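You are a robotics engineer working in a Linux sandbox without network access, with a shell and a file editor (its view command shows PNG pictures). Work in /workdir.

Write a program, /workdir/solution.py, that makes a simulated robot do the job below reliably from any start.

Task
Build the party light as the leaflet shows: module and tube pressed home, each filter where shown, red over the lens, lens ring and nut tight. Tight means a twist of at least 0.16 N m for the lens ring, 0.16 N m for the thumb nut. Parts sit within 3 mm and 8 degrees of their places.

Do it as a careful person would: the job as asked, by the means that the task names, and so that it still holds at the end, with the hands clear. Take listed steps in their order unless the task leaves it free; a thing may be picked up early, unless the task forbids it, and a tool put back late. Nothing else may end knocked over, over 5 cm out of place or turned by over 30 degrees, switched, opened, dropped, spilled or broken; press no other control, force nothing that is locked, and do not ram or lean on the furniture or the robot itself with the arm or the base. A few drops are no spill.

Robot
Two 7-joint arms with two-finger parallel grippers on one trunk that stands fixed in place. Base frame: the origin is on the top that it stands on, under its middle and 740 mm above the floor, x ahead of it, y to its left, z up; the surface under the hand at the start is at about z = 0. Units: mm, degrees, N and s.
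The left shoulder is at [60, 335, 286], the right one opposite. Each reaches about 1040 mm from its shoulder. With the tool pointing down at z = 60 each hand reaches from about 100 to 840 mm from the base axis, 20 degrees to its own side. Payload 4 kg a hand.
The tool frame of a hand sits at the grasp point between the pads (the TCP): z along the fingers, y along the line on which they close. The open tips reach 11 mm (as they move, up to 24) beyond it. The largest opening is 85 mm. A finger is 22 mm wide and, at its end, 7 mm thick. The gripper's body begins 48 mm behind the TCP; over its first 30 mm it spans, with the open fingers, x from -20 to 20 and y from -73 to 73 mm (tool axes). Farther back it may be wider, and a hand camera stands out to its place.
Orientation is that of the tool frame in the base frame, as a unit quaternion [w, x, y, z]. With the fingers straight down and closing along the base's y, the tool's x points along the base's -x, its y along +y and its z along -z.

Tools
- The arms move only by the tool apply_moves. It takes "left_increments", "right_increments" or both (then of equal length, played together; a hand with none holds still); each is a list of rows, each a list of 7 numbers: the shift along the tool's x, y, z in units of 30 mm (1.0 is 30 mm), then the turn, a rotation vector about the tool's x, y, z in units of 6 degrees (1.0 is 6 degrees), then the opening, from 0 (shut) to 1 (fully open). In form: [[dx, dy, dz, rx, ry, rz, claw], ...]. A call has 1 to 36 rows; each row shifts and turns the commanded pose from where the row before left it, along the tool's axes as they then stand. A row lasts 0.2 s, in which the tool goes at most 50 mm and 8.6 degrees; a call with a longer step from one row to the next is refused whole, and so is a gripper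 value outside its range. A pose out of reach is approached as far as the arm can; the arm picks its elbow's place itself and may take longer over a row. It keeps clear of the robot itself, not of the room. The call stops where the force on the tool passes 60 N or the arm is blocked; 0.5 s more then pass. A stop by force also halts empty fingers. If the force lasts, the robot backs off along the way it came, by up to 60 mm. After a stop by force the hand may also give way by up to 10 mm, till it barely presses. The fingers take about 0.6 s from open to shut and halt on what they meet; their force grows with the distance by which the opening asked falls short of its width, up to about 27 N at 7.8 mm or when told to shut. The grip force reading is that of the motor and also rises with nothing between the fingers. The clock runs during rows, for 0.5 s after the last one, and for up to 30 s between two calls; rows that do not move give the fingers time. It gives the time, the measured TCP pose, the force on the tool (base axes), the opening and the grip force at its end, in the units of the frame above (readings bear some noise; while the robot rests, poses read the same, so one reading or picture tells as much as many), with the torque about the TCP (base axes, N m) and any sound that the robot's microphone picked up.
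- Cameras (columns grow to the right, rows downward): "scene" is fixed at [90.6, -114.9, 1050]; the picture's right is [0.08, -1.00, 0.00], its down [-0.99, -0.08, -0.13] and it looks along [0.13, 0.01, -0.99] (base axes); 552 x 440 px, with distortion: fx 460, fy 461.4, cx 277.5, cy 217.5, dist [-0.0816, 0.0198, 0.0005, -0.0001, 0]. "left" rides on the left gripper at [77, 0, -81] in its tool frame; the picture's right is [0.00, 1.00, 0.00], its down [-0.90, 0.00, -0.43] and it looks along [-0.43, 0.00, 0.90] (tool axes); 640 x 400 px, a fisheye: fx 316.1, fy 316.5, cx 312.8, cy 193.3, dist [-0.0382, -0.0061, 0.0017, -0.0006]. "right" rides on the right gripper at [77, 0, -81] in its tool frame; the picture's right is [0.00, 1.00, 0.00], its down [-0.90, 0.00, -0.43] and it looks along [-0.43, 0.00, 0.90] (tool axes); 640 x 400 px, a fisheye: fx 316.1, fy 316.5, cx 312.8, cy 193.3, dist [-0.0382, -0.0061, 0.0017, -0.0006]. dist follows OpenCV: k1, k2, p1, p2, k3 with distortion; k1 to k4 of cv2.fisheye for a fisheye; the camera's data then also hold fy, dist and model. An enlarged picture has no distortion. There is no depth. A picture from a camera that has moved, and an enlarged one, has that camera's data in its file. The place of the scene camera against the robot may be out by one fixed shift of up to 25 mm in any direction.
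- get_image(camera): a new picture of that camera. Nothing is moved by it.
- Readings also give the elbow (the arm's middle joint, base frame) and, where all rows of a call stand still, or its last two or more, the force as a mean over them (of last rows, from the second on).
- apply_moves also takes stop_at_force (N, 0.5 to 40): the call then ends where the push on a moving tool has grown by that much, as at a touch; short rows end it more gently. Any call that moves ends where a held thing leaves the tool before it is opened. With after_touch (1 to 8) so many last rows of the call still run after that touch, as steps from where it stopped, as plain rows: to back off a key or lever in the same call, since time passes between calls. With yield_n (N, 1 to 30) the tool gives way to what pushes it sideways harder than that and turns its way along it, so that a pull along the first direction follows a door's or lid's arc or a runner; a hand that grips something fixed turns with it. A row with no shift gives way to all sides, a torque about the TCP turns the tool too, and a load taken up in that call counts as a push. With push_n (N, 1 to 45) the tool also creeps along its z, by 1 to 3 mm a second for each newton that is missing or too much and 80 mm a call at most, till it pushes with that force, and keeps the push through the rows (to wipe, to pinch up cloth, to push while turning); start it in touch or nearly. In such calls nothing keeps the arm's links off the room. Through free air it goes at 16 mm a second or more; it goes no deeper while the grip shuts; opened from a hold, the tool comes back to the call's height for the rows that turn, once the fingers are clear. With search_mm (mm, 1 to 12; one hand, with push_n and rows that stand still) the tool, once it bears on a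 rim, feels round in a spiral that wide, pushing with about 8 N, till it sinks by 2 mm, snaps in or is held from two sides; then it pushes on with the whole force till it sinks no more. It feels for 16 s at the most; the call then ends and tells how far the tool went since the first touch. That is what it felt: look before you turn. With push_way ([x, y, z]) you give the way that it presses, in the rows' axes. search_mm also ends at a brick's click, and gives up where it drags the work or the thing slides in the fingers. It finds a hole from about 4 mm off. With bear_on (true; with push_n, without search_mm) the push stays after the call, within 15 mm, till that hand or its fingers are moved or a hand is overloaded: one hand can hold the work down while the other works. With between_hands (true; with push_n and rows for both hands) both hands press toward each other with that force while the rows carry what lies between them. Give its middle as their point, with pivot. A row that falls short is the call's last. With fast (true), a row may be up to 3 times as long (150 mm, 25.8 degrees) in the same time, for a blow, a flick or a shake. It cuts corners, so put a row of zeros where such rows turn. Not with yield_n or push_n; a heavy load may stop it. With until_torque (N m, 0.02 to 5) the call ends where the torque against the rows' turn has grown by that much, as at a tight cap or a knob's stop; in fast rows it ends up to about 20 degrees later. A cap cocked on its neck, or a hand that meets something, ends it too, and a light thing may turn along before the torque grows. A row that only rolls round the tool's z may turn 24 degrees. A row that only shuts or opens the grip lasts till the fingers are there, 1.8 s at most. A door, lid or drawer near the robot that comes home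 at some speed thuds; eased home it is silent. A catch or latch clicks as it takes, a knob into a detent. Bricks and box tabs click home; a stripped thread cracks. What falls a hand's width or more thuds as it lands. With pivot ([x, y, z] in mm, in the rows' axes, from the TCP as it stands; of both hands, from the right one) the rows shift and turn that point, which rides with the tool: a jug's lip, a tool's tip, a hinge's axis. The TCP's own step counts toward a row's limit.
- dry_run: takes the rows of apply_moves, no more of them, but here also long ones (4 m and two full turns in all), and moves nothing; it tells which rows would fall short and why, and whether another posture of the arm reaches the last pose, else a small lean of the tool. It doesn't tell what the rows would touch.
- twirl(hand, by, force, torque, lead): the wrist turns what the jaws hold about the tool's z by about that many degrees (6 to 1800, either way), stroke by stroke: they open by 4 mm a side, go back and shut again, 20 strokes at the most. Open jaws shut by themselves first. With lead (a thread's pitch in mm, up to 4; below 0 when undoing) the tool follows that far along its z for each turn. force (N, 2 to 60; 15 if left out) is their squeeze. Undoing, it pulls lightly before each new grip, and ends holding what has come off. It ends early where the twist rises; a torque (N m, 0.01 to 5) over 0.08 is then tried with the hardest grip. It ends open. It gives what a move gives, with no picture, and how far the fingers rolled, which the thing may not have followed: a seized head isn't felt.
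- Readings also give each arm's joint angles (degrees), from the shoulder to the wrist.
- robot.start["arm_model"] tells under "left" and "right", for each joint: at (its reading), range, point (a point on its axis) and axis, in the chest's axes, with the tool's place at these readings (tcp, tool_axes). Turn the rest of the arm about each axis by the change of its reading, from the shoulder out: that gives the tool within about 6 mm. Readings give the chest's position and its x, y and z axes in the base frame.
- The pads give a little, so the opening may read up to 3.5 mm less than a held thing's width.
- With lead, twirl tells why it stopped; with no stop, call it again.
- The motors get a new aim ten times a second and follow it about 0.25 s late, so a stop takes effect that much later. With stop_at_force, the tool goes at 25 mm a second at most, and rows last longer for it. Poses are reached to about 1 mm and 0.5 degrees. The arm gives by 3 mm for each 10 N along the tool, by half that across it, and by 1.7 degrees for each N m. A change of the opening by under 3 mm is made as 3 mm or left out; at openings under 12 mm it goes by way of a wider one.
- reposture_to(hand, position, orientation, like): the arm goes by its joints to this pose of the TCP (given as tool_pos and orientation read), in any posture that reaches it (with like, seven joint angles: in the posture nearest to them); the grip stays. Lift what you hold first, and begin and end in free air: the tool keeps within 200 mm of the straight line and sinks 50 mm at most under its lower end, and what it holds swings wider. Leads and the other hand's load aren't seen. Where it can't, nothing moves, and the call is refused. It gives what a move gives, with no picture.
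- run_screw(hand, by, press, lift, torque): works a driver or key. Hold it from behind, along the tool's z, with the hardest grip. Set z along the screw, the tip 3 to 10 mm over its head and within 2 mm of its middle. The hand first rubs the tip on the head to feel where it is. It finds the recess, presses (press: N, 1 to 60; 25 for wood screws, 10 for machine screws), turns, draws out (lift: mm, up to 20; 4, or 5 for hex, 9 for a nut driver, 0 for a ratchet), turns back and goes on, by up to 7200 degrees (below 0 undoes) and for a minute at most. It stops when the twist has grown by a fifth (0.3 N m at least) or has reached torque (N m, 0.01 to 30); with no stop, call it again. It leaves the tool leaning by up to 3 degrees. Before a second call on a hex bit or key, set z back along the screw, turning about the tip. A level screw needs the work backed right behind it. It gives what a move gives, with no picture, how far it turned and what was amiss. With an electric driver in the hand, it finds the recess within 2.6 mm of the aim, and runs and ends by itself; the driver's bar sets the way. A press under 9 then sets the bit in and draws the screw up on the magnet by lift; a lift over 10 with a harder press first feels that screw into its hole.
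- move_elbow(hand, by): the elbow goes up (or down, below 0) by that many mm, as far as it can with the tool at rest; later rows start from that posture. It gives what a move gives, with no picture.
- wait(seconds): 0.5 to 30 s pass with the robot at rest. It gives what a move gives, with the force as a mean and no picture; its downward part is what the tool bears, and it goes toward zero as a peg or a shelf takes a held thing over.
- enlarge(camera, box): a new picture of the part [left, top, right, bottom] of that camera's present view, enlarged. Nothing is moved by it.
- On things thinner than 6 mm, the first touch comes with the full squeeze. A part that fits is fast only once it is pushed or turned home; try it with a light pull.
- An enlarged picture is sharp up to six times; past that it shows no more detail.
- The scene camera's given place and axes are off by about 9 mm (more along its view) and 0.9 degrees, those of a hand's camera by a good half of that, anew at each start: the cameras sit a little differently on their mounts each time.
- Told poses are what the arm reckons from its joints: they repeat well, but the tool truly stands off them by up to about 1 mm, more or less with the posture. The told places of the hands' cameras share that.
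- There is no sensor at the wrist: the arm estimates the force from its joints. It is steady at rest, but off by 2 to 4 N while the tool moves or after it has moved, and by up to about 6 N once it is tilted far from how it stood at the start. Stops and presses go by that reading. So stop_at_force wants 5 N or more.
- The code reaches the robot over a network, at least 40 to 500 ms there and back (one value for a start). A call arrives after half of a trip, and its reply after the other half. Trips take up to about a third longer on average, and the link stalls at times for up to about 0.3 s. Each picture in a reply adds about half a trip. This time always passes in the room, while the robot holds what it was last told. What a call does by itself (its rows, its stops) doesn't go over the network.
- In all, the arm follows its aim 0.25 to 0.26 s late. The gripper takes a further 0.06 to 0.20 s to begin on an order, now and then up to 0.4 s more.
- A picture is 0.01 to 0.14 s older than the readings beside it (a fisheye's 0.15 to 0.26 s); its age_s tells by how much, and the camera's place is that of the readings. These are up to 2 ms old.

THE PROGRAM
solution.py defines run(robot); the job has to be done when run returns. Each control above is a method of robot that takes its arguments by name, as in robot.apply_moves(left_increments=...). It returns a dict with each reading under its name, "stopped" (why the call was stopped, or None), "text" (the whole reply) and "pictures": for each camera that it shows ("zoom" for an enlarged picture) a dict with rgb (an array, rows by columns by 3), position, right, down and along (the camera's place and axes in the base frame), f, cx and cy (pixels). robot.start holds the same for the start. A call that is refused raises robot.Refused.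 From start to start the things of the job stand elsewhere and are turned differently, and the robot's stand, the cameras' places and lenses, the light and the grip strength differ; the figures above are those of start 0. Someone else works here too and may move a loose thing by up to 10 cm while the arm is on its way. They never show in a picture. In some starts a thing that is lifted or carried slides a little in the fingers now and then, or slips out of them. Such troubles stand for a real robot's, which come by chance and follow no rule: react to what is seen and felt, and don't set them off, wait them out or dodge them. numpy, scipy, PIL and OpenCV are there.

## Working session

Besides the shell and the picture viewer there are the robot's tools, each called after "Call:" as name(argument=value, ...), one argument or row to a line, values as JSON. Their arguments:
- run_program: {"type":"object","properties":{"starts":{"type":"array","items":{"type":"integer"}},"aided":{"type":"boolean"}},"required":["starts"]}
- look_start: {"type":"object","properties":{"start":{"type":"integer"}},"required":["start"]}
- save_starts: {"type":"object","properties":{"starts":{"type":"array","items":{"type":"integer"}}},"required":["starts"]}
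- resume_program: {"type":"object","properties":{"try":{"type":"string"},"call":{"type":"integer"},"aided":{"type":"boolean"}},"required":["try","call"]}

Start 0 reads:
time: 0.0
left_tool_pos: [413.0, 203.0, 347.9]
left_orientation: [0.0, -0.002, 1.0, 0.0]
left_wrist_force: [0.0, 0.0, 0.0]
left_moment: [0.0, 0.0, 0.0]
left_width: 85.1
left_gripper_force: 0.0
left_joint angles: [-4.9, 10.8, -30.1, 88.5, 5.4, 82.1, 154.4]
left_elbow: [135.1, 343.1, 699.9]
right_tool_pos: [475.5, -263.6, 264.9]
right_orientation: [0.0, 0.0, 1.0, 0.0]
right_wrist_force: [0.0, 0.0, 0.0]
right_moment: [0.0, 0.0, 0.0]
right_width: 85.1
right_gripper_force: 0.1
right_joint angles: [-34.9, 35.1, -72.5, 91.9, 34.0, 78.4, 138.2]
right_elbow: [249.0, -473.1, 634.0]
chest position: [0.0, -0.1, 285.7]
chest axes: [[1.0, 0.0004, 0.0], [-0.0004, 1.0, 0.0], [0.0, 0.0, 1.0]]
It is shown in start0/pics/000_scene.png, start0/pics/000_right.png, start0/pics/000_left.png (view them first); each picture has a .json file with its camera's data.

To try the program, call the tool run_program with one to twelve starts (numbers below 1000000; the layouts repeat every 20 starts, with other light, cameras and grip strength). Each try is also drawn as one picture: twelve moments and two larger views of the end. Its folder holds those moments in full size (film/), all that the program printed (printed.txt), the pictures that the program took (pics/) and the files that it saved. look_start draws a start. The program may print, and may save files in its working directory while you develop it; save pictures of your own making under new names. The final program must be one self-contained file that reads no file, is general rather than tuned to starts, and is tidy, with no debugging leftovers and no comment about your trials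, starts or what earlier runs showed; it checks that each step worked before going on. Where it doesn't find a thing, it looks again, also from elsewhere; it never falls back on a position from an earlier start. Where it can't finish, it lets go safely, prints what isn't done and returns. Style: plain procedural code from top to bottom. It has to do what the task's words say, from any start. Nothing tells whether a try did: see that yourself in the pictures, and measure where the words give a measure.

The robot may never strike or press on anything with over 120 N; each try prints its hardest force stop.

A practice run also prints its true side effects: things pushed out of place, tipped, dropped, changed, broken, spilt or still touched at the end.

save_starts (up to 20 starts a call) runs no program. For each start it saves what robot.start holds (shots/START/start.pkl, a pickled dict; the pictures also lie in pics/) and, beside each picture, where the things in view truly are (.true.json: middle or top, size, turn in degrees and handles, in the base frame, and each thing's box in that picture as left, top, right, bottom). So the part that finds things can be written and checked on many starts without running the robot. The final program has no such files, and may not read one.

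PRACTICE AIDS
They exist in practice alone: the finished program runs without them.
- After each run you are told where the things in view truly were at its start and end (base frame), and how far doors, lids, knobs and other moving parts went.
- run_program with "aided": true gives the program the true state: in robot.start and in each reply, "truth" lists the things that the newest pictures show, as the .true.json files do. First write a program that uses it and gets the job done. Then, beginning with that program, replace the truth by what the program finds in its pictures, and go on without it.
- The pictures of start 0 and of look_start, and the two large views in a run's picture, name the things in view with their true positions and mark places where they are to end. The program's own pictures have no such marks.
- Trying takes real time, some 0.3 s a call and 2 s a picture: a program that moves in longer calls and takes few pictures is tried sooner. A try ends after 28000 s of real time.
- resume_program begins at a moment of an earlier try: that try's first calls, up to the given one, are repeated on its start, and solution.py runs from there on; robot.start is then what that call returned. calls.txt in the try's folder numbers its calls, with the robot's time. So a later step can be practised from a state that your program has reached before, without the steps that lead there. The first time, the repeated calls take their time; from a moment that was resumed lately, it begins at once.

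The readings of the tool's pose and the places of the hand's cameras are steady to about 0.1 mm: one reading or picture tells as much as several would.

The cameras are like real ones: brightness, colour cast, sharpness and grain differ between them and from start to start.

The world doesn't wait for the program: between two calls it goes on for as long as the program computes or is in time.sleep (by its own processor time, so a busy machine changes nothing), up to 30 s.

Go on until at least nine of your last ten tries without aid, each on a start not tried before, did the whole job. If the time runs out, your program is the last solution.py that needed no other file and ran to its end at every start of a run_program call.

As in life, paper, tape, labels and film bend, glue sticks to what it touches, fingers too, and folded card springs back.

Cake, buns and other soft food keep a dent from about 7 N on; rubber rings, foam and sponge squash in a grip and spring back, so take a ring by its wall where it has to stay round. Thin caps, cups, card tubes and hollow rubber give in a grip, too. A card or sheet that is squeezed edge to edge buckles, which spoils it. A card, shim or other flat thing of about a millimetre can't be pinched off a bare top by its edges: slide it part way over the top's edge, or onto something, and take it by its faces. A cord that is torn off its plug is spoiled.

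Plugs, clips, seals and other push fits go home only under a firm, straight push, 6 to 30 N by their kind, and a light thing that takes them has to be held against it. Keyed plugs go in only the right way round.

```bash
cd /workdir; ls -laR . | head -50; cat start0/pics/*.json; nproc; free -g; python3 -V
```

```text
.:
total 16
drwxr-xr-x  4 agent agent 4096 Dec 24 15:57 .
drwxr-xr-x 22 root  root  4096 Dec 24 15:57 ..
drwxr-xr-x  2 agent agent 4096 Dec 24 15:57 pics
drwxr-xr-x  3 agent agent 4096 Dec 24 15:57 start0

./pics:
total 8
drwxr-xr-x 2 agent agent 4096 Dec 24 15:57 .
drwxr-xr-x 4 agent agent 4096 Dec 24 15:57 ..

./start0:
total 12
drwxr-xr-x 3 agent agent 4096 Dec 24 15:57 .
drwxr-xr-x 4 agent agent 4096 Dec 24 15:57 ..
drwxr-xr-x 2 agent agent 4096 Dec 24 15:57 pics

./start0/pics:
total 1128
drwxr-xr-x 2 agent agent   4096 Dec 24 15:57 .
drwxr-xr-x 3 agent agent   4096 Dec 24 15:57 ..
-rw-r--r-- 1 agent agent    270 Jan  1  1970 000_left.json
-rw-r--r-- 1 agent agent 390018 Jan  1  1970 000_left.png
-rw-r--r-- 1 agent agent    273 Jan  1  1970 000_right.json
-rw-r--r-- 1 agent agent 400863 Jan  1  1970 000_right.png
-rw-r--r-- 1 agent agent    274 Jan  1  1970 000_scene.json
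-rw-r--r-- 1 agent agent 339571 Jan  1  1970 000_scene.png
{"position": [336.1, 202.7, 429.9], "right": [-0.0035, 1.0, -0.0014], "down": [0.9025, 0.0038, 0.4307], "along": [0.4307, 0.0003, -0.9025], "f": 316.1, "cx": 312.8, "cy": 193.3, "fy": 316.5, "dist": [-0.0382, -0.0061, 0.0017, -0.0006], "model": "fisheye", "age_s": 0.24}{"position": [399.2, -262.8, 345.5], "right": [-0.0008, 1.0, -0.0009], "down": [0.9023, 0.0011, 0.4311], "along": [0.4311, -0.0005, -0.9023], "f": 316.1, "cx": 312.8, "cy": 193.3, "fy": 316.5, "dist": [-0.0382, -0.0061, 0.0017, -0.0006], "model": "fisheye", "age_s": 0.229}{"position": [90.6, -114.9, 1050.0], "right": [0.0827, -0.9966, 0.0], "down": [-0.9882, -0.082, -0.1297], "along": [0.1293, 0.0107, -0.9916], "f": 460.0, "cx": 277.5, "cy": 217.5, "fy": 461.4, "dist": [-0.0816, 0.0198, 0.0005, -0.0001, 0], "model": "radial", "age_s": 0.035}2
               total        used        free      shared  buff/cache   available
Mem:               3           0           3           0           0           3
Swap:              0           0           0
Python 3.13.15
```

View /workdir/start0/pics/000_scene.png

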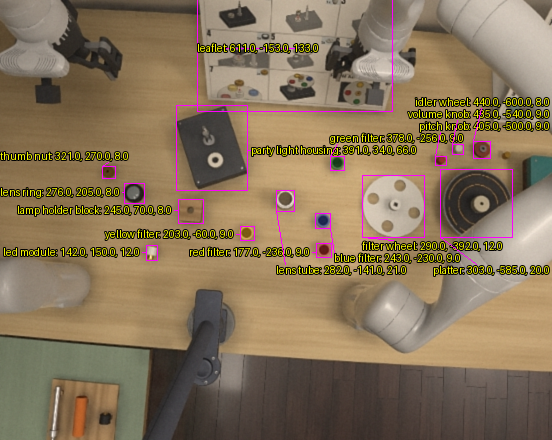

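View /workdir/start0/pics/000_right.png

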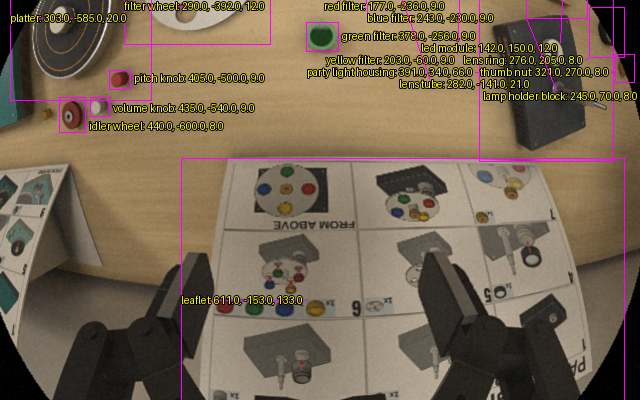

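View /workdir/start0/pics/000_left.png

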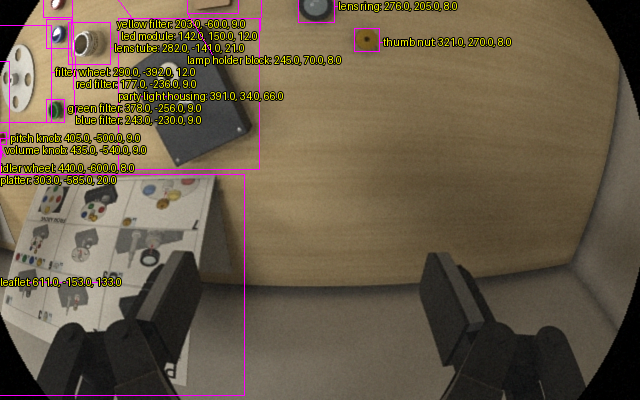

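Call:
save_starts(
  starts=[0,1,2,3,4,5,6,7,8,9,10,11,12,13,14,15,16,17,18,19],
)

```text
shots/0: start.pkl, pics/000_scene.true.json, pics/000_right.true.json, pics/000_left.true.json
shots/1: start.pkl, pics/000_scene.true.json, pics/000_right.true.json, pics/000_left.true.json
shots/2: start.pkl, pics/000_scene.true.json, pics/000_right.true.json, pics/000_left.true.json
shots/3: start.pkl, pics/000_scene.true.json, pics/000_right.true.json, pics/000_left.true.json
shots/4: start.pkl, pics/000_scene.true.json, pics/000_right.true.json, pics/000_left.true.json
shots/5: start.pkl, pics/000_scene.true.json, pics/000_right.true.json, pics/000_left.true.json
shots/6: start.pkl, pics/000_scene.true.json, pics/000_right.true.json, pics/000_left.true.json
shots/7: start.pkl, pics/000_scene.true.json, pics/000_right.true.json, pics/000_left.true.json
shots/8: start.pkl, pics/000_scene.true.json, pics/000_right.true.json, pics/000_left.true.json
shots/9: start.pkl, pics/000_scene.true.json, pics/000_right.true.json, pics/000_left.true.json
shots/10: start.pkl, pics/000_scene.true.json, pics/000_right.true.json, pics/000_left.true.json
shots/11: start.pkl, pics/000_scene.true.json, pics/000_right.true.json, pics/000_left.true.json
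shots/12: start.pkl, pics/000_scene.true.json, pics/000_right.true.json, pics/000_left.true.json
shots/13: start.pkl, pics/000_scene.true.json, pics/000_right.true.json, pics/000_left.true.json
shots/14: start.pkl, pics/000_scene.true.json, pics/000_right.true.json, pics/000_left.true.json
shots/15: start.pkl, pics/000_scene.true.json, pics/000_right.true.json, pics/000_left.true.json
shots/16: start.pkl, pics/000_scene.true.json, pics/000_right.true.json, pics/000_left.true.json
shots/17: start.pkl, pics/000_scene.true.json, pics/000_right.true.json, pics/000_left.true.json
shots/18: start.pkl, pics/000_scene.true.json, pics/000_right.true.json, pics/000_left.true.json
shots/19: start.pkl, pics/000_scene.true.json, pics/000_right.true.json, pics/000_left.true.json
```

```bash
cd /workdir; ls -R shots/0; cat shots/0/pics/000_scene.true.json; echo; python3 -c "
import pickle
s=pickle.load(open('shots/0/start.pkl','rb'))
for k,v in s.items():
    if k=='pictures':
        for c,p in v.items(): print(c,{a:(b if a!='rgb' else b.shape) for a,b in p.items()})
    else: print(k,repr(v))
"; pip list 2>/dev/null
```

```text
shots/0:
pics
start.pkl

shots/0/pics:
000_left.json
000_left.png
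000_left.true.json
000_right.json
000_right.png
000_right.true.json
000_scene.json
000_scene.png
000_scene.true.json
{"time_s": 0.0, "things": [{"name": "party light housing", "centre": [391.0, 34.0, 66.0], "size": [160.0, 120.0, 132.0], "yaw": 23.0, "tilt": 0, "foot_top_z": [0.0, 132.0], "box": [176, 105, 247, 190]}, {"name": "filter wheel", "centre": [290.0, -392.0, 12.0], "size": [144.0, 144.0, 24.0], "yaw": -15.0, "tilt": 0, "foot_top_z": [0.0, 24.0], "handles": [[290.0, -392.0, 16.0]], "box": [362, 175, 424, 237]}, {"name": "red filter", "centre": [177.0, -236.0, 9.0], "size": [32.0, 32.0, 17.0], "yaw": 15.0, "tilt": 0, "foot_top_z": [0.0, 17.0], "box": [316, 243, 331, 257]}, {"name": "green filter", "centre": [378.0, -256.0, 9.0], "size": [32.0, 32.0, 17.0], "yaw": 138.0, "tilt": 0, "foot_top_z": [0.0, 17.0], "box": [330, 156, 344, 170]}, {"name": "blue filter", "centre": [243.0, -230.0, 9.0], "size": [32.0, 32.0, 17.0], "yaw": -136.0, "tilt": 0, "foot_top_z": [0.0, 17.0], "box": [315, 213, 330, 228]}, {"name": "yellow filter", "centre": [203.0, -60.0, 9.0], "size": [32.0, 32.0, 17.0], "yaw": 16.0, "tilt": 0, "foot_top_z": [0.0, 17.0], "box": [240, 226, 254, 240]}, {"name": "led module", "centre": [142.0, 150.0, 12.0], "size": [23.0, 23.0, 28.0], "yaw": 93.0, "tilt": 90, "foot_top_z": [0.0, 23.0], "box": [146, 245, 157, 260]}, {"name": "lens tube", "centre": [282.0, -141.0, 21.0], "size": [40.0, 40.0, 42.0], "yaw": -79.0, "tilt": 0, "foot_top_z": [0.0, 42.0], "box": [276, 190, 294, 211]}, {"name": "lens ring", "centre": [276.0, 205.0, 8.0], "size": [44.0, 44.0, 16.0], "yaw": 2.0, "tilt": 0, "foot_top_z": [0.0, 16.0], "box": [124, 183, 144, 203]}, {"name": "thumb nut", "centre": [321.0, 270.0, 8.0], "size": [28.0, 28.0, 16.0], "yaw": -73.0, "tilt": 0, "foot_top_z":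 [0.0, 16.0], "box": [102, 166, 115, 178]}, {"name": "leaflet", "centre": [611.0, -153.0, 133.0], "size": [420.0, 193.0, 265.0], "yaw": -90.0, "tilt": 0, "foot_top_z": [0.0, 265.0], "box": [197, -11, 392, 111]}, {"name": "pitch knob", "centre": [405.0, -500.0, 9.0], "size": [19.0, 19.0, 18.0], "yaw": -90.0, "tilt": 0, "foot_top_z": [0.0, 18.0], "box": [435, 156, 446, 165]}, {"name": "volume knob", "centre": [435.0, -540.0, 9.0], "size": [19.0, 19.0, 18.0], "yaw": -90.0, "tilt": 0, "foot_top_z": [0.0, 18.0], "box": [452, 144, 463, 154]}, {"name": "lamp holder block", "centre": [245.0, 70.0, 8.0], "size": [50.0, 50.0, 16.0], "yaw": -90.0, "tilt": 0, "foot_top_z": [0.0, 16.0], "box": [178, 199, 203, 223]}, {"name": "idler wheel", "centre": [440.0, -600.0, 8.0], "size": [39.0, 39.0, 15.0], "yaw": -90.0, "tilt": 0, "foot_top_z": [0.0, 15.0], "box": [473, 141, 490, 158]}, {"name": "platter", "centre": [303.0, -585.0, 20.0], "size": [165.0, 165.0, 40.0], "yaw": -90.0, "tilt": 0, "foot_top_z": [0.0, 40.0], "handles": [[303.0, -585.0, 32.0]], "box": [440, 169, 512, 237]}]}
stopped None
text 'time: 0.0\nleft_tool_pos: [413.0, 203.0, 347.9]\nleft_orientation: [0.0, -0.002, 1.0, 0.0]\nleft_wrist_force: [0.0, 0.0, 0.0]\nleft_moment: [0.0, 0.0, 0.0]\nleft_width: 85.1\nleft_gripper_force: 0.0\nleft_joint angles: [-4.9, 10.8, -30.1, 88.5, 5.4, 82.1, 154.4]\nleft_elbow: [135.1, 343.1, 699.9]\nright_tool_pos: [475.5, -263.6, 264.9]\nright_orientation: [0.0, 0.0, 1.0, 0.0]\nright_wrist_force: [0.0, 0.0, 0.0]\nright_moment: [0.0, 0.0, 0.0]\nright_width: 85.1\nright_gripper_force: 0.1\nright_joint angles: [-34.9, 35.1, -72.5, 91.9, 34.0, 78.4, 138.2]\nright_elbow: [249.0, -473.1, 634.0]\nchest position: [0.0, -0.1, 285.7]\nchest axes: [[1.0, 0.0004, 0.0], [-0.0004, 1.0, 0.0], [0.0, 0.0, 1.0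]]'
time 0.0
left_tool_pos [413.0, 203.0, 347.9]
left_orientation [0.0, -0.002, 1.0, 0.0]
left_wrist_force [0.0, 0.0, 0.0]
left_moment [0.0, 0.0, 0.0]
left_width 85.1
left_gripper_force 0.0
left_joint angles [-4.9, 10.8, -30.1, 88.5, 5.4, 82.1, 154.4]
left_elbow [135.1, 343.1, 699.9]
right_tool_pos [475.5, -263.6, 264.9]
right_orientation [0.0, 0.0, 1.0, 0.0]
right_wrist_force [0.0, 0.0, 0.0]
right_moment [0.0, 0.0, 0.0]
right_width 85.1
right_gripper_force 0.1
right_joint angles [-34.9, 35.1, -72.5, 91.9, 34.0, 78.4, 138.2]
right_elbow [249.0, -473.1, 634.0]
chest position [0.0, -0.1, 285.7]
chest axes [[1.0, 0.0004, 0.0], [-0.0004, 1.0, 0.0], [0.0, 0.0, 1.0]]
scene {'position': array([  90.6, -114.9, 1050. ]), 'right': array([ 0.0827, -0.9966,  0.    ]), 'down': array([-0.9882, -0.082 , -0.1297]), 'along': array([ 0.1293,  0.0107, -0.9916]), 'f': 460.0, 'cx': 277.5, 'cy': 217.5, 'fy': 461.4, 'dist': array([-0.0816,  0.0198,  0.0005, -0.0001,  0.    ]), 'model': 'radial', 'age_s': 0.035, 'rgb': (440, 552, 3)}
right {'position': array([ 399.2, -262.8,  345.5]), 'right': array([-8.e-04,  1.e+00, -9.e-04]), 'down': array([0.9023, 0.0011, 0.4311]), 'along': array([ 4.311e-01, -5.000e-04, -9.023e-01]), 'f': 316.1, 'cx': 312.8, 'cy': 193.3, 'fy': 316.5, 'dist': array([-0.0382, -0.0061,  0.0017, -0.0006]), 'model': 'fisheye', 'age_s': 0.229, 'rgb': (400, 640, 3)}
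left {'position': array([336.1, 202.7, 429.9]), 'right': array([-0.0035,  1.    , -0.0014]), 'down': array([0.9025, 0.0038, 0.4307]), 'along': array([ 4.307e-01,  3.000e-04, -9.025e-01]), 'f': 316.1, 'cx': 312.8, 'cy': 193.3, 'fy': 316.5, 'dist': array([-0.0382, -0.0061,  0.0017, -0.0006]), 'model': 'fisheye', 'age_s': 0.24, 'rgb': (400, 640, 3)}
arm_model {'left': {'at': [-4.92, 10.79, -30.11, 88.55, 5.44, 82.11, 154.37], 'range': [[-175.0, 175.0], [-126.0, 126.0], [-175.0, 175.0], [2.0, 145.0], [-175.0, 175.0], [-117.0, 117.0], [-175.0, 175.0]], 'point': [[60.0, 330.0, -128.3], [59.5, 335.4, 0.0], [98.2, 345.1, 206.7], [134.8, 342.7, 414.0], [318.5, 248.0, 386.0], [413.2, 202.7, 371.5], [413.1, 202.5, 204.0]], 'axis': [[0.0, 0.0, -1.0], [-0.0857, 0.9963, 0.0], [0.1865, 0.016, 0.9823], [0.4168, 0.9041, -0.0939], [0.8941, -0.4264, -0.137], [0.4305, 0.9026, 0.0], [0.0002, -0.0002, -1.0]], 'slides': [False, False, False, False, False, False, False], 'tcp': [413.2, 202.5, 62.0], 'tool_axes': [[-1.0, -0.0023, -0.0002], [-0.0023, 1.0, -0.0002], [0.0002, -0.0002, -1.0]]}, 'right': {'at': [-34.91, 35.06, -72.53, 91.94, 34.03, 78.42, 138.24], 'range': [[-175.0, 175.0], [-126.0, 126.0], [-175.0, 175.0], [2.0, 145.0], [-175.0, 175.0], [-117.0, 117.0], [-175.0, 175.0]], 'point': [[60.0, -330.0, -128.3], [56.9, -334.4, 0.0], [152.4, -408.8, 172.2], [248.5, -473.6, 347.9], [397.9, -333.2, 309.7], [475.2, -264.0, 288.5], [475.2, -263.8, 121.1]], 'axis': [[0.0, 0.0, 1.0], [0.5723, 0.82, 0.0], [-0.4711, 0.3288, -0.8185], [-0.4684, 0.6931, 0.5479], [-0.7311, -0.6523, 0.2001], [-0.6658, 0.7461, -0.0004], [-0.0008, -0.0002, 1.0]], 'slides': [False, False, False, False, False, False, False], 'tcp': [475.4, -263.8, -21.0], 'tool_axes': [[-1.0, 0.0003, -0.0008], [0.0003, 1.0, 0.0002], [0.0008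, 0.0002, -1.0]]}}
```

```bash
cd /workdir; python3 -c "
import json,pickle
for i in range(20):
    d={}
    for c in ['left','right','scene']:
        for t in json.load(open(f'shots/{i}/pics/000_{c}.true.json'))['things']: d[t['name']]=t
    s=pickle.load(open(f'shots/{i}/start.pkl','rb'))
    print('==',i,s['left_tool_pos'],s['right_tool_pos'],s['left_orientation'],s['chest position'],s['pictures']['scene']['position'])
    print('  ', '; '.join(f\"{n} {[int(x) for x in t['centre']]} y{t['yaw']:.0f} t{t['tilt']}\" for n,t in d.items()))
"
python3 -c "
import cv2,numpy as np
print(cv2.__version__)
for k in range(2):
    ims=[cv2.imread(f'shots/{i}/pics/000_scene.png') for i in range(k*10,k*10+10)]
    ims+= [np.zeros_like(ims[0])]*2
    cv2.imwrite(f'pics/m{k}.png',np.vstack([np.hstack(ims[r*3:r*3+3]) for r in range(4)]))
"
```

```text
== 0 [413.0, 203.0, 347.9] [475.5, -263.6, 264.9] [0.0, -0.002, 1.0, 0.0] [0.0, -0.1, 285.7] [  90.6 -114.9 1050. ]
   party light housing [391, 34, 66] y23 t0; filter wheel [290, -392, 12] y-15 t0; red filter [177, -236, 9] y15 t0; green filter [378, -256, 9] y138 t0; blue filter [243, -230, 9] y-136 t0; yellow filter [203, -60, 9] y16 t0; led module [142, 150, 12] y93 t90; lens tube [282, -141, 21] y-79 t0; lens ring [276, 205, 8] y2 t0; thumb nut [321, 270, 8] y-73 t0; leaflet [611, -153, 133] y-90 t0; pitch knob [405, -500, 9] y-90 t0; volume knob [435, -540, 9] y-90 t0; lamp holder block [245, 70, 8] y-90 t0; idler wheel [440, -600, 8] y-90 t0; platter [303, -585, 20] y-90 t0
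== 1 [434.3, 150.7, 357.3] [423.7, -179.1, 362.3] [0.0, 0.0, 1.0, 0.0] [0.1, 0.1, 285.8] [  25.5 -112.7 1009.3]
   party light housing [264, 35, 66] y-5 t0; filter wheel [387, -151, 12] y-101 t0; red filter [184, -321, 9] y-81 t0; green filter [399, 153, 9] y71 t0; blue filter [173, -136, 9] y126 t0; yellow filter [255, -149, 9] y-130 t0; led module [240, -70, 12] y75 t90; lens tube [394, 78, 21] y109 t0; lens ring [416, 307, 8] y87 t0; thumb nut [334, 173, 8] y-101 t0; leaflet [600, 22, 133] y-88 t0; lamp holder block [245, 170, 8] y-90 t0; pitch knob [405, -400, 9] y-90 t0; volume knob [435, -440, 9] y-90 t0
== 2 [508.0, 290.7, 304.5] [359.6, -110.6, 354.7] [0.0, 0.0, 1.0, 0.0] [-0.0, 0.0, 285.8] [  80.    94.3 1031.6]
   party light housing [343, 38, 66] y-17 t0; filter wheel [419, -200, 12] y178 t0; red filter [474, -89, 9] y-119 t0; green filter [364, 233, 9] y-106 t0; blue filter [150, -318, 9] y-30 t0; yellow filter [159, -139, 9] y6 t0; led module [399, 298, 12] y-87 t90; lens tube [286, -92, 21] y-71 t0; lens ring [204, 88, 8] y78 t0; thumb nut [210, -41, 8] y-14 t0; leaflet [609, 20, 133] y-90 t0; lamp holder block [245, 170, 8] y-90 t0
== 3 [409.1, 357.8, 360.0] [376.1, 10.1, 281.6] [0.001, 0.0, 1.0, 0.0] [-0.0, -0.3, 285.8] [  31.5  397.7 1013.6]
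   party light housing [386, 161, 66] y-13 t0; filter wheel [414, -161, 12] y-135 t0; red filter [154, -241, 9] y-24 t0; green filter [356, 279, 9] y48 t0; blue filter [248, 15, 9] y-103 t0; yellow filter [219, 131, 9] y174 t0; led module [451, 395, 12] y-64 t90; lens tube [314, 392, 21] y149 t0; lens ring [427, 314, 8] y-143 t0; thumb nut [216, 201, 8] y-120 t0; leaflet [609, 179, 133] y-89 t0; lamp holder block [245, 270, 8] y-90 t0; pitch knob [405, -300, 9] y-90 t0; volume knob [435, -340, 9] y-90 t0
== 4 [436.7, 144.5, 319.1] [470.2, -273.6, 334.9] [0.001, -0.001, 1.0, -0.001] [-0.1, -0.1, 285.8] [  30.    47.9 1038.7]
   party light housing [238, 9, 66] y-153 t0; filter wheel [410, -170, 12] y-89 t0; red filter [393, -294, 9] y122 t0; green filter [268, 336, 9] y112 t0; blue filter [92, -184, 9] y167 t0; yellow filter [209, -225, 9] y-99 t0; led module [271, 245, 12] y-84 t90; lens tube [332, 253, 21] y7 t0; lens ring [426, 31, 8] y-78 t0; thumb nut [454, -45, 8] y-26 t0; leaflet [604, 63, 133] y-88 t0; pitch knob [405, -400, 9] y-90 t0; lamp holder block [245, 170, 8] y-90 t0; volume knob [435, -440, 9] y-90 t0; idler wheel [440, -500, 8] y-90 t0; platter [303, -485, 20] y-90 t0
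== 5 [478.6, 259.1, 279.1] [442.3, -127.1, 316.9] [0.0, -0.001, 1.0, 0.0] [0.1, 0.2, 285.8] [ -16.6  230.  1013.3]
   party light housing [324, 48, 66] y-171 t0; filter wheel [380, -226, 12] y14 t0; red filter [125, -244, 9] y29 t0; green filter [244, 264, 9] y111 t0; blue filter [395, -93, 9] y-6 t0; yellow filter [161, -55, 9] y46 t0; led module [521, 312, 12] y-44 t90; lens tube [465, 75, 21] y77 t0; lens ring [347, 178, 8] y-60 t0; thumb nut [145, 225, 8] y88 t0; leaflet [616, 19, 133] y-90 t0; lamp holder block [245, 170, 8] y-90 t0; pitch knob [405, -400, 9] y-90 t0; volume knob [435, -440, 9] y-90 t0
== 6 [439.4, 134.2, 307.3] [427.5, -169.1, 274.4] [0.0, 0.0, 1.0, 0.0] [-0.1, -0.0, 285.9] [-108.5    1.2  979.2]
   party light housing [197, 32, 66] y-7 t0; filter wheel [372, -267, 12] y87 t0; red filter [143, -260, 9] y121 t0; green filter [63, 146, 9] y105 t0; blue filter [276, -99, 9] y-149 t0; yellow filter [394, -6, 9] y-109 t0; led module [324, 173, 12] y-36 t90; lens tube [306, 270, 21] y-110 t0; lens ring [423, 91, 8] y-113 t0; thumb nut [333, -29, 8] y59 t0; leaflet [603, 66, 133] y-94 t0; pitch knob [405, -400, 9] y-90 t0; lamp holder block [245, 170, 8] y-90 t0; volume knob [435, -440, 9] y-90 t0; platter [303, -485, 20] y-90 t0; idler wheel [440, -500, 8] y-90 t0
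== 7 [449.5, 96.5, 272.3] [415.6, -196.1, 350.1] [0.0, 0.001, 1.0, 0.001] [-0.0, 0.2, 285.8] [-63.2 167.5 982.8]
   party light housing [268, -124, 66] y173 t0; filter wheel [269, -292, 12] y-174 t0; red filter [109, -179, 9] y155 t0; green filter [417, -108, 9] y158 t0; blue filter [294, 47, 9] y-80 t0; yellow filter [25, -161, 9] y132 t0; led module [401, 203, 12] y-60 t90; lens tube [330, 306, 21] y-112 t0; lens ring [211, 22, 8] y-95 t0; thumb nut [275, 234, 8] y-126 t0; leaflet [565, 48, 133] y-90 t0; lamp holder block [195, 170, 8] y-90 t0; pitch knob [355, -400, 9] y-90 t0; volume knob [385, -440, 9] y-90 t0
== 8 [451.1, 89.0, 270.7] [475.8, -379.7, 282.5] [0.0, 0.0, 1.0, -0.001] [-0.1, -0.0, 285.8] [-23.7 374.5 882.5]
   party light housing [285, -77, 66] y14 t0; filter wheel [375, -393, 12] y-89 t0; red filter [149, -302, 9] y136 t0; green filter [266, 119, 9] y-119 t0; blue filter [131, -29, 9] y116 t0; yellow filter [218, -227, 9] y60 t0; led module [121, 36, 12] y-145 t90; lens tube [120, -159, 21] y-42 t0; lens ring [262, 185, 8] y101 t0; thumb nut [207, 142, 8] y-87 t0; leaflet [553, -59, 133] y-95 t0; pitch knob [355, -500, 9] y-90 t0; volume knob [385, -540, 9] y-90 t0; idler wheel [390, -600, 8] y-90 t0; lamp holder block [195, 70, 8] y-90 t0; platter [253, -585, 20] y-90 t0
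== 9 [449.3, 95.9, 254.9] [374.6, -267.3, 341.9] [0.0, 0.0, 1.0, 0.0] [0.2, 0.1, 285.7] [ 39.6  48.2 985.5]
   party light housing [230, -15, 66] y-94 t0; filter wheel [346, -285, 12] y-81 t0; red filter [150, -274, 9] y25 t0; green filter [396, 34, 9] y-62 t0; blue filter [184, -206, 9] y103 t0; yellow filter [161, -403, 9] y-84 t0; led module [304, 217, 12] y10 t90; lens tube [364, -33, 21] y-135 t0; lens ring [54, 138, 8] y4 t0; thumb nut [250, 207, 8] y-17 t0; leaflet [553, -73, 133] y-90 t0; lamp holder block [195, 120, 8] y-90 t0; pitch knob [355, -450, 9] y-90 t0; volume knob [385, -490, 9] y-90 t0; platter [253, -535, 20] y-90 t0; idler wheel [390, -550, 8] y-90 t0
== 10 [458.2, -36.8, 364.5] [423.0, -579.0, 324.6] [0.001, 0.001, 1.0, -0.001] [-0.1, -0.1, 285.9] [ -27.4  -35.8 1063.6]
   party light housing [234, -196, 66] y74 t0; filter wheel [327, -432, 12] y-97 t0; red filter [188, -428, 9] y-114 t0; green filter [395, 147, 9] y-136 t0; blue filter [87, -188, 9] y-170 t0; yellow filter [4, -449, 9] y-58 t0; led module [108, 80, 12] y93 t90; lens tube [229, 168, 21] y152 t0; lens ring [404, -14, 8] y-132 t0; thumb nut [281, -47, 8] y95 t0; leaflet [565, -104, 133] y-90 t0; volume knob [385, -590, 9] y-90 t0; pitch knob [355, -550, 9] y-90 t0; idler wheel [390, -650, 8] y-90 t0; motor pulley [380, -710, 8] y-90 t0; platter [253, -635, 20] y-90 t0
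== 11 [504.7, 402.8, 301.4] [371.9, -52.4, 324.3] [0.0, 0.0, 1.0, 0.0] [0.1, -0.1, 285.8] [  93.4   94.3 1005.5]
   party light housing [295, 120, 66] y-90 t0; filter wheel [379, -72, 12] y-69 t0; red filter [397, 91, 9] y10 t0; green filter [129, 155, 9] y-1 t0; blue filter [239, -146, 9] y-64 t0; yellow filter [84, -88, 9] y-149 t0; led module [245, -5, 12] y-153 t90; lens tube [440, 448, 21] y151 t0; lens ring [473, 162, 8] y96 t0; thumb nut [111, 415, 8] y-11 t0; leaflet [618, 132, 133] y-90 t0; pitch knob [405, -300, 9] y-90 t0; lamp holder block [245, 270, 8] y-90 t0; volume knob [435, -340, 9] y-90 t0
== 12 [414.5, 351.9, 352.0] [453.4, -80.9, 302.8] [0.001, -0.001, 1.0, 0.0] [0.1, -0.1, 285.8] [-161.2  113.3 1016. ]
   party light housing [197, 79, 66] y-90 t0; filter wheel [218, -214, 12] y-98 t0; red filter [43, -108, 9] y-180 t0; green filter [91, 43, 9] y179 t0; blue filter [76, -56, 9] y71 t0; yellow filter [144, -57, 9] y12 t0; led module [337, 250, 12] y-52 t90; lens tube [315, -65, 21] y150 t0; lens ring [317, 76, 8] y91 t0; thumb nut [244, 257, 8] y47 t0; leaflet [514, 56, 133] y-89 t0; pitch knob [305, -350, 9] y-90 t0; volume knob [335, -390, 9] y-90 t0
== 13 [412.6, 203.2, 349.8] [362.6, -101.4, 362.6] [0.0, -0.001, 1.0, 0.0] [-0.1, 0.1, 285.8] [ -7.2 -79.8 966.7]
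   party light housing [277, -82, 66] y91 t0; filter wheel [311, -266, 12] y90 t0; red filter [430, -10, 9] y152 t0; green filter [374, 34, 9] y166 t0; blue filter [153, -31, 9] y-26 t0; yellow filter [133, -279, 9] y27 t0; led module [273, 224, 12] y-66 t90; lens tube [291, 88, 21] y-139 t0; lens ring [90, 202, 8] y98 t0; thumb nut [354, 182, 8] y30 t0; leaflet [570, -58, 133] y-91 t0; lamp holder block [195, 70, 8] y-90 t0
== 14 [412.9, 202.4, 345.1] [489.5, -235.2, 307.2] [0.001, 0.0, 1.0, 0.0] [-0.1, -0.1, 285.8] [ -40.5    8.9 1051.5]
   party light housing [283, -100, 66] y-164 t0; filter wheel [395, -270, 12] y-90 t0; red filter [318, 84, 9] y101 t0; green filter [399, 174, 9] y-164 t0; blue filter [430, 11, 9] y22 t0; yellow filter [409, -417, 9] y10 t0; led module [115, -25, 12] y-128 t90; lens tube [95, -115, 21] y62 t0; lens ring [217, 162, 8] y79 t0; thumb nut [241, 289, 8] y44 t0; leaflet [592, -73, 133] y-90 t0; lamp holder block [245, 70, 8] y-90 t0; pitch knob [405, -500, 9] y-90 t0; volume knob [435, -540, 9] y-90 t0
== 15 [446.2, 114.5, 263.5] [458.7, -291.7, 356.9] [0.001, 0.0, 1.0, 0.0] [0.1, -0.1, 285.8] [-223.4 -235.2 1334.4]
   party light housing [245, -80, 66] y-90 t0; filter wheel [353, -322, 12] y-89 t0; red filter [113, -194, 9] y-113 t0; green filter [300, 108, 9] y-63 t0; blue filter [393, -96, 9] y-137 t0; yellow filter [205, -304, 9] y-9 t0; led module [145, -132, 12] y86 t90; lens tube [175, 150, 21] y-62 t0; lens ring [309, 242, 8] y-20 t0; thumb nut [349, 5, 8] y18 t0; leaflet [551, 29, 133] y-87 t0; lamp holder block [195, 70, 8] y-90 t0; pitch knob [355, -500, 9] y-90 t0; volume knob [385, -540, 9] y-90 t0
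== 16 [451.7, -85.6, 311.2] [334.7, -518.8, 265.9] [0.0, 0.0, 1.0, 0.0] [-0.0, 0.1, 285.7] [-636.2 -306.4 1466.4]
   party light housing [376, -527, 66] y0 t0; filter wheel [531, -329, 12] y151 t0; red filter [234, -155, 9] y36 t0; green filter [322, -113, 9] y93 t0; blue filter [621, -498, 9] y-157 t0; yellow filter [573, -560, 9] y32 t0; led module [239, -53, 12] y49 t90; lens tube [341, -250, 21] y156 t0; lens ring [74, -128, 8] y-89 t0; thumb nut [276, -225, 8] y20 t0; leaflet [558, -50, 133] y-45 t0; lamp holder block [194, -202, 8] y-45 t0
== 17 [424.8, 176.8, 315.6] [443.3, -121.0, 280.0] [0.001, 0.0, 1.0, 0.0] [-0.1, 0.1, 285.8] [ -30.3 -215.6 1061.7]
   party light housing [413, 28, 66] y83 t0; filter wheel [398, -276, 12] y-114 t0; red filter [95, -106, 9] y-36 t0; green filter [139, 168, 9] y95 t0; blue filter [209, 63, 9] y107 t0; yellow filter [285, -86, 9] y-61 t0; led module [168, -49, 12] y10 t90; lens tube [294, 257, 21] y-22 t0; lens ring [282, 92, 8] y-117 t0; thumb nut [420, 333, 8] y25 t0; leaflet [613, -6, 133] y-91 t0; lamp holder block [245, 170, 8] y-90 t0; pitch knob [405, -400, 9] y-90 t0; volume knob [435, -440, 9] y-90 t0
== 18 [416.0, 196.4, 319.4] [427.8, -168.8, 322.7] [0.004, 0.003, 1.0, 0.003] [-0.1, 0.1, 285.8] [ -44.6  197.4 1338.2]
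   party light housing [328, -21, 66] y-174 t0; filter wheel [381, -210, 12] y108 t0; red filter [188, -138, 9] y174 t0; green filter [434, 93, 9] y65 t0; blue filter [256, -236, 9] y99 t0; yellow filter [187, -244, 9] y113 t0; led module [232, 239, 12] y-178 t90; lens tube [465, 253, 21] y-126 t0; lens ring [305, 302, 8] y-176 t0; thumb nut [168, 65, 8] y105 t0; leaflet [614, -1, 133] y-91 t0; lamp holder block [245, 170, 8] y-90 t0; pitch knob [405, -400, 9] y-90 t0; volume knob [435, -440, 9] y-90 t0
== 19 [440.5, 130.7, 302.3] [429.1, -164.3, 338.0] [0.0, 0.0, 1.0, 0.0] [0.0, -0.1, 285.8] [ -64.1  129.2 1011.3]
   party light housing [215, 38, 66] y-5 t0; filter wheel [403, -169, 12] y77 t0; red filter [401, 0, 9] y-53 t0; green filter [178, 150, 9] y65 t0; blue filter [263, -167, 9] y170 t0; yellow filter [257, -242, 9] y24 t0; led module [157, -91, 12] y-72 t90; lens tube [249, 358, 21] y-105 t0; lens ring [347, 130, 8] y-36 t0; thumb nut [360, 264, 8] y123 t0; leaflet [608, -50, 133] y-90 t0; lamp holder block [245, 170, 8] y-90 t0; pitch knob [405, -400, 9] y-90 t0; volume knob [435, -440, 9] y-90 t0
4.12.0
```

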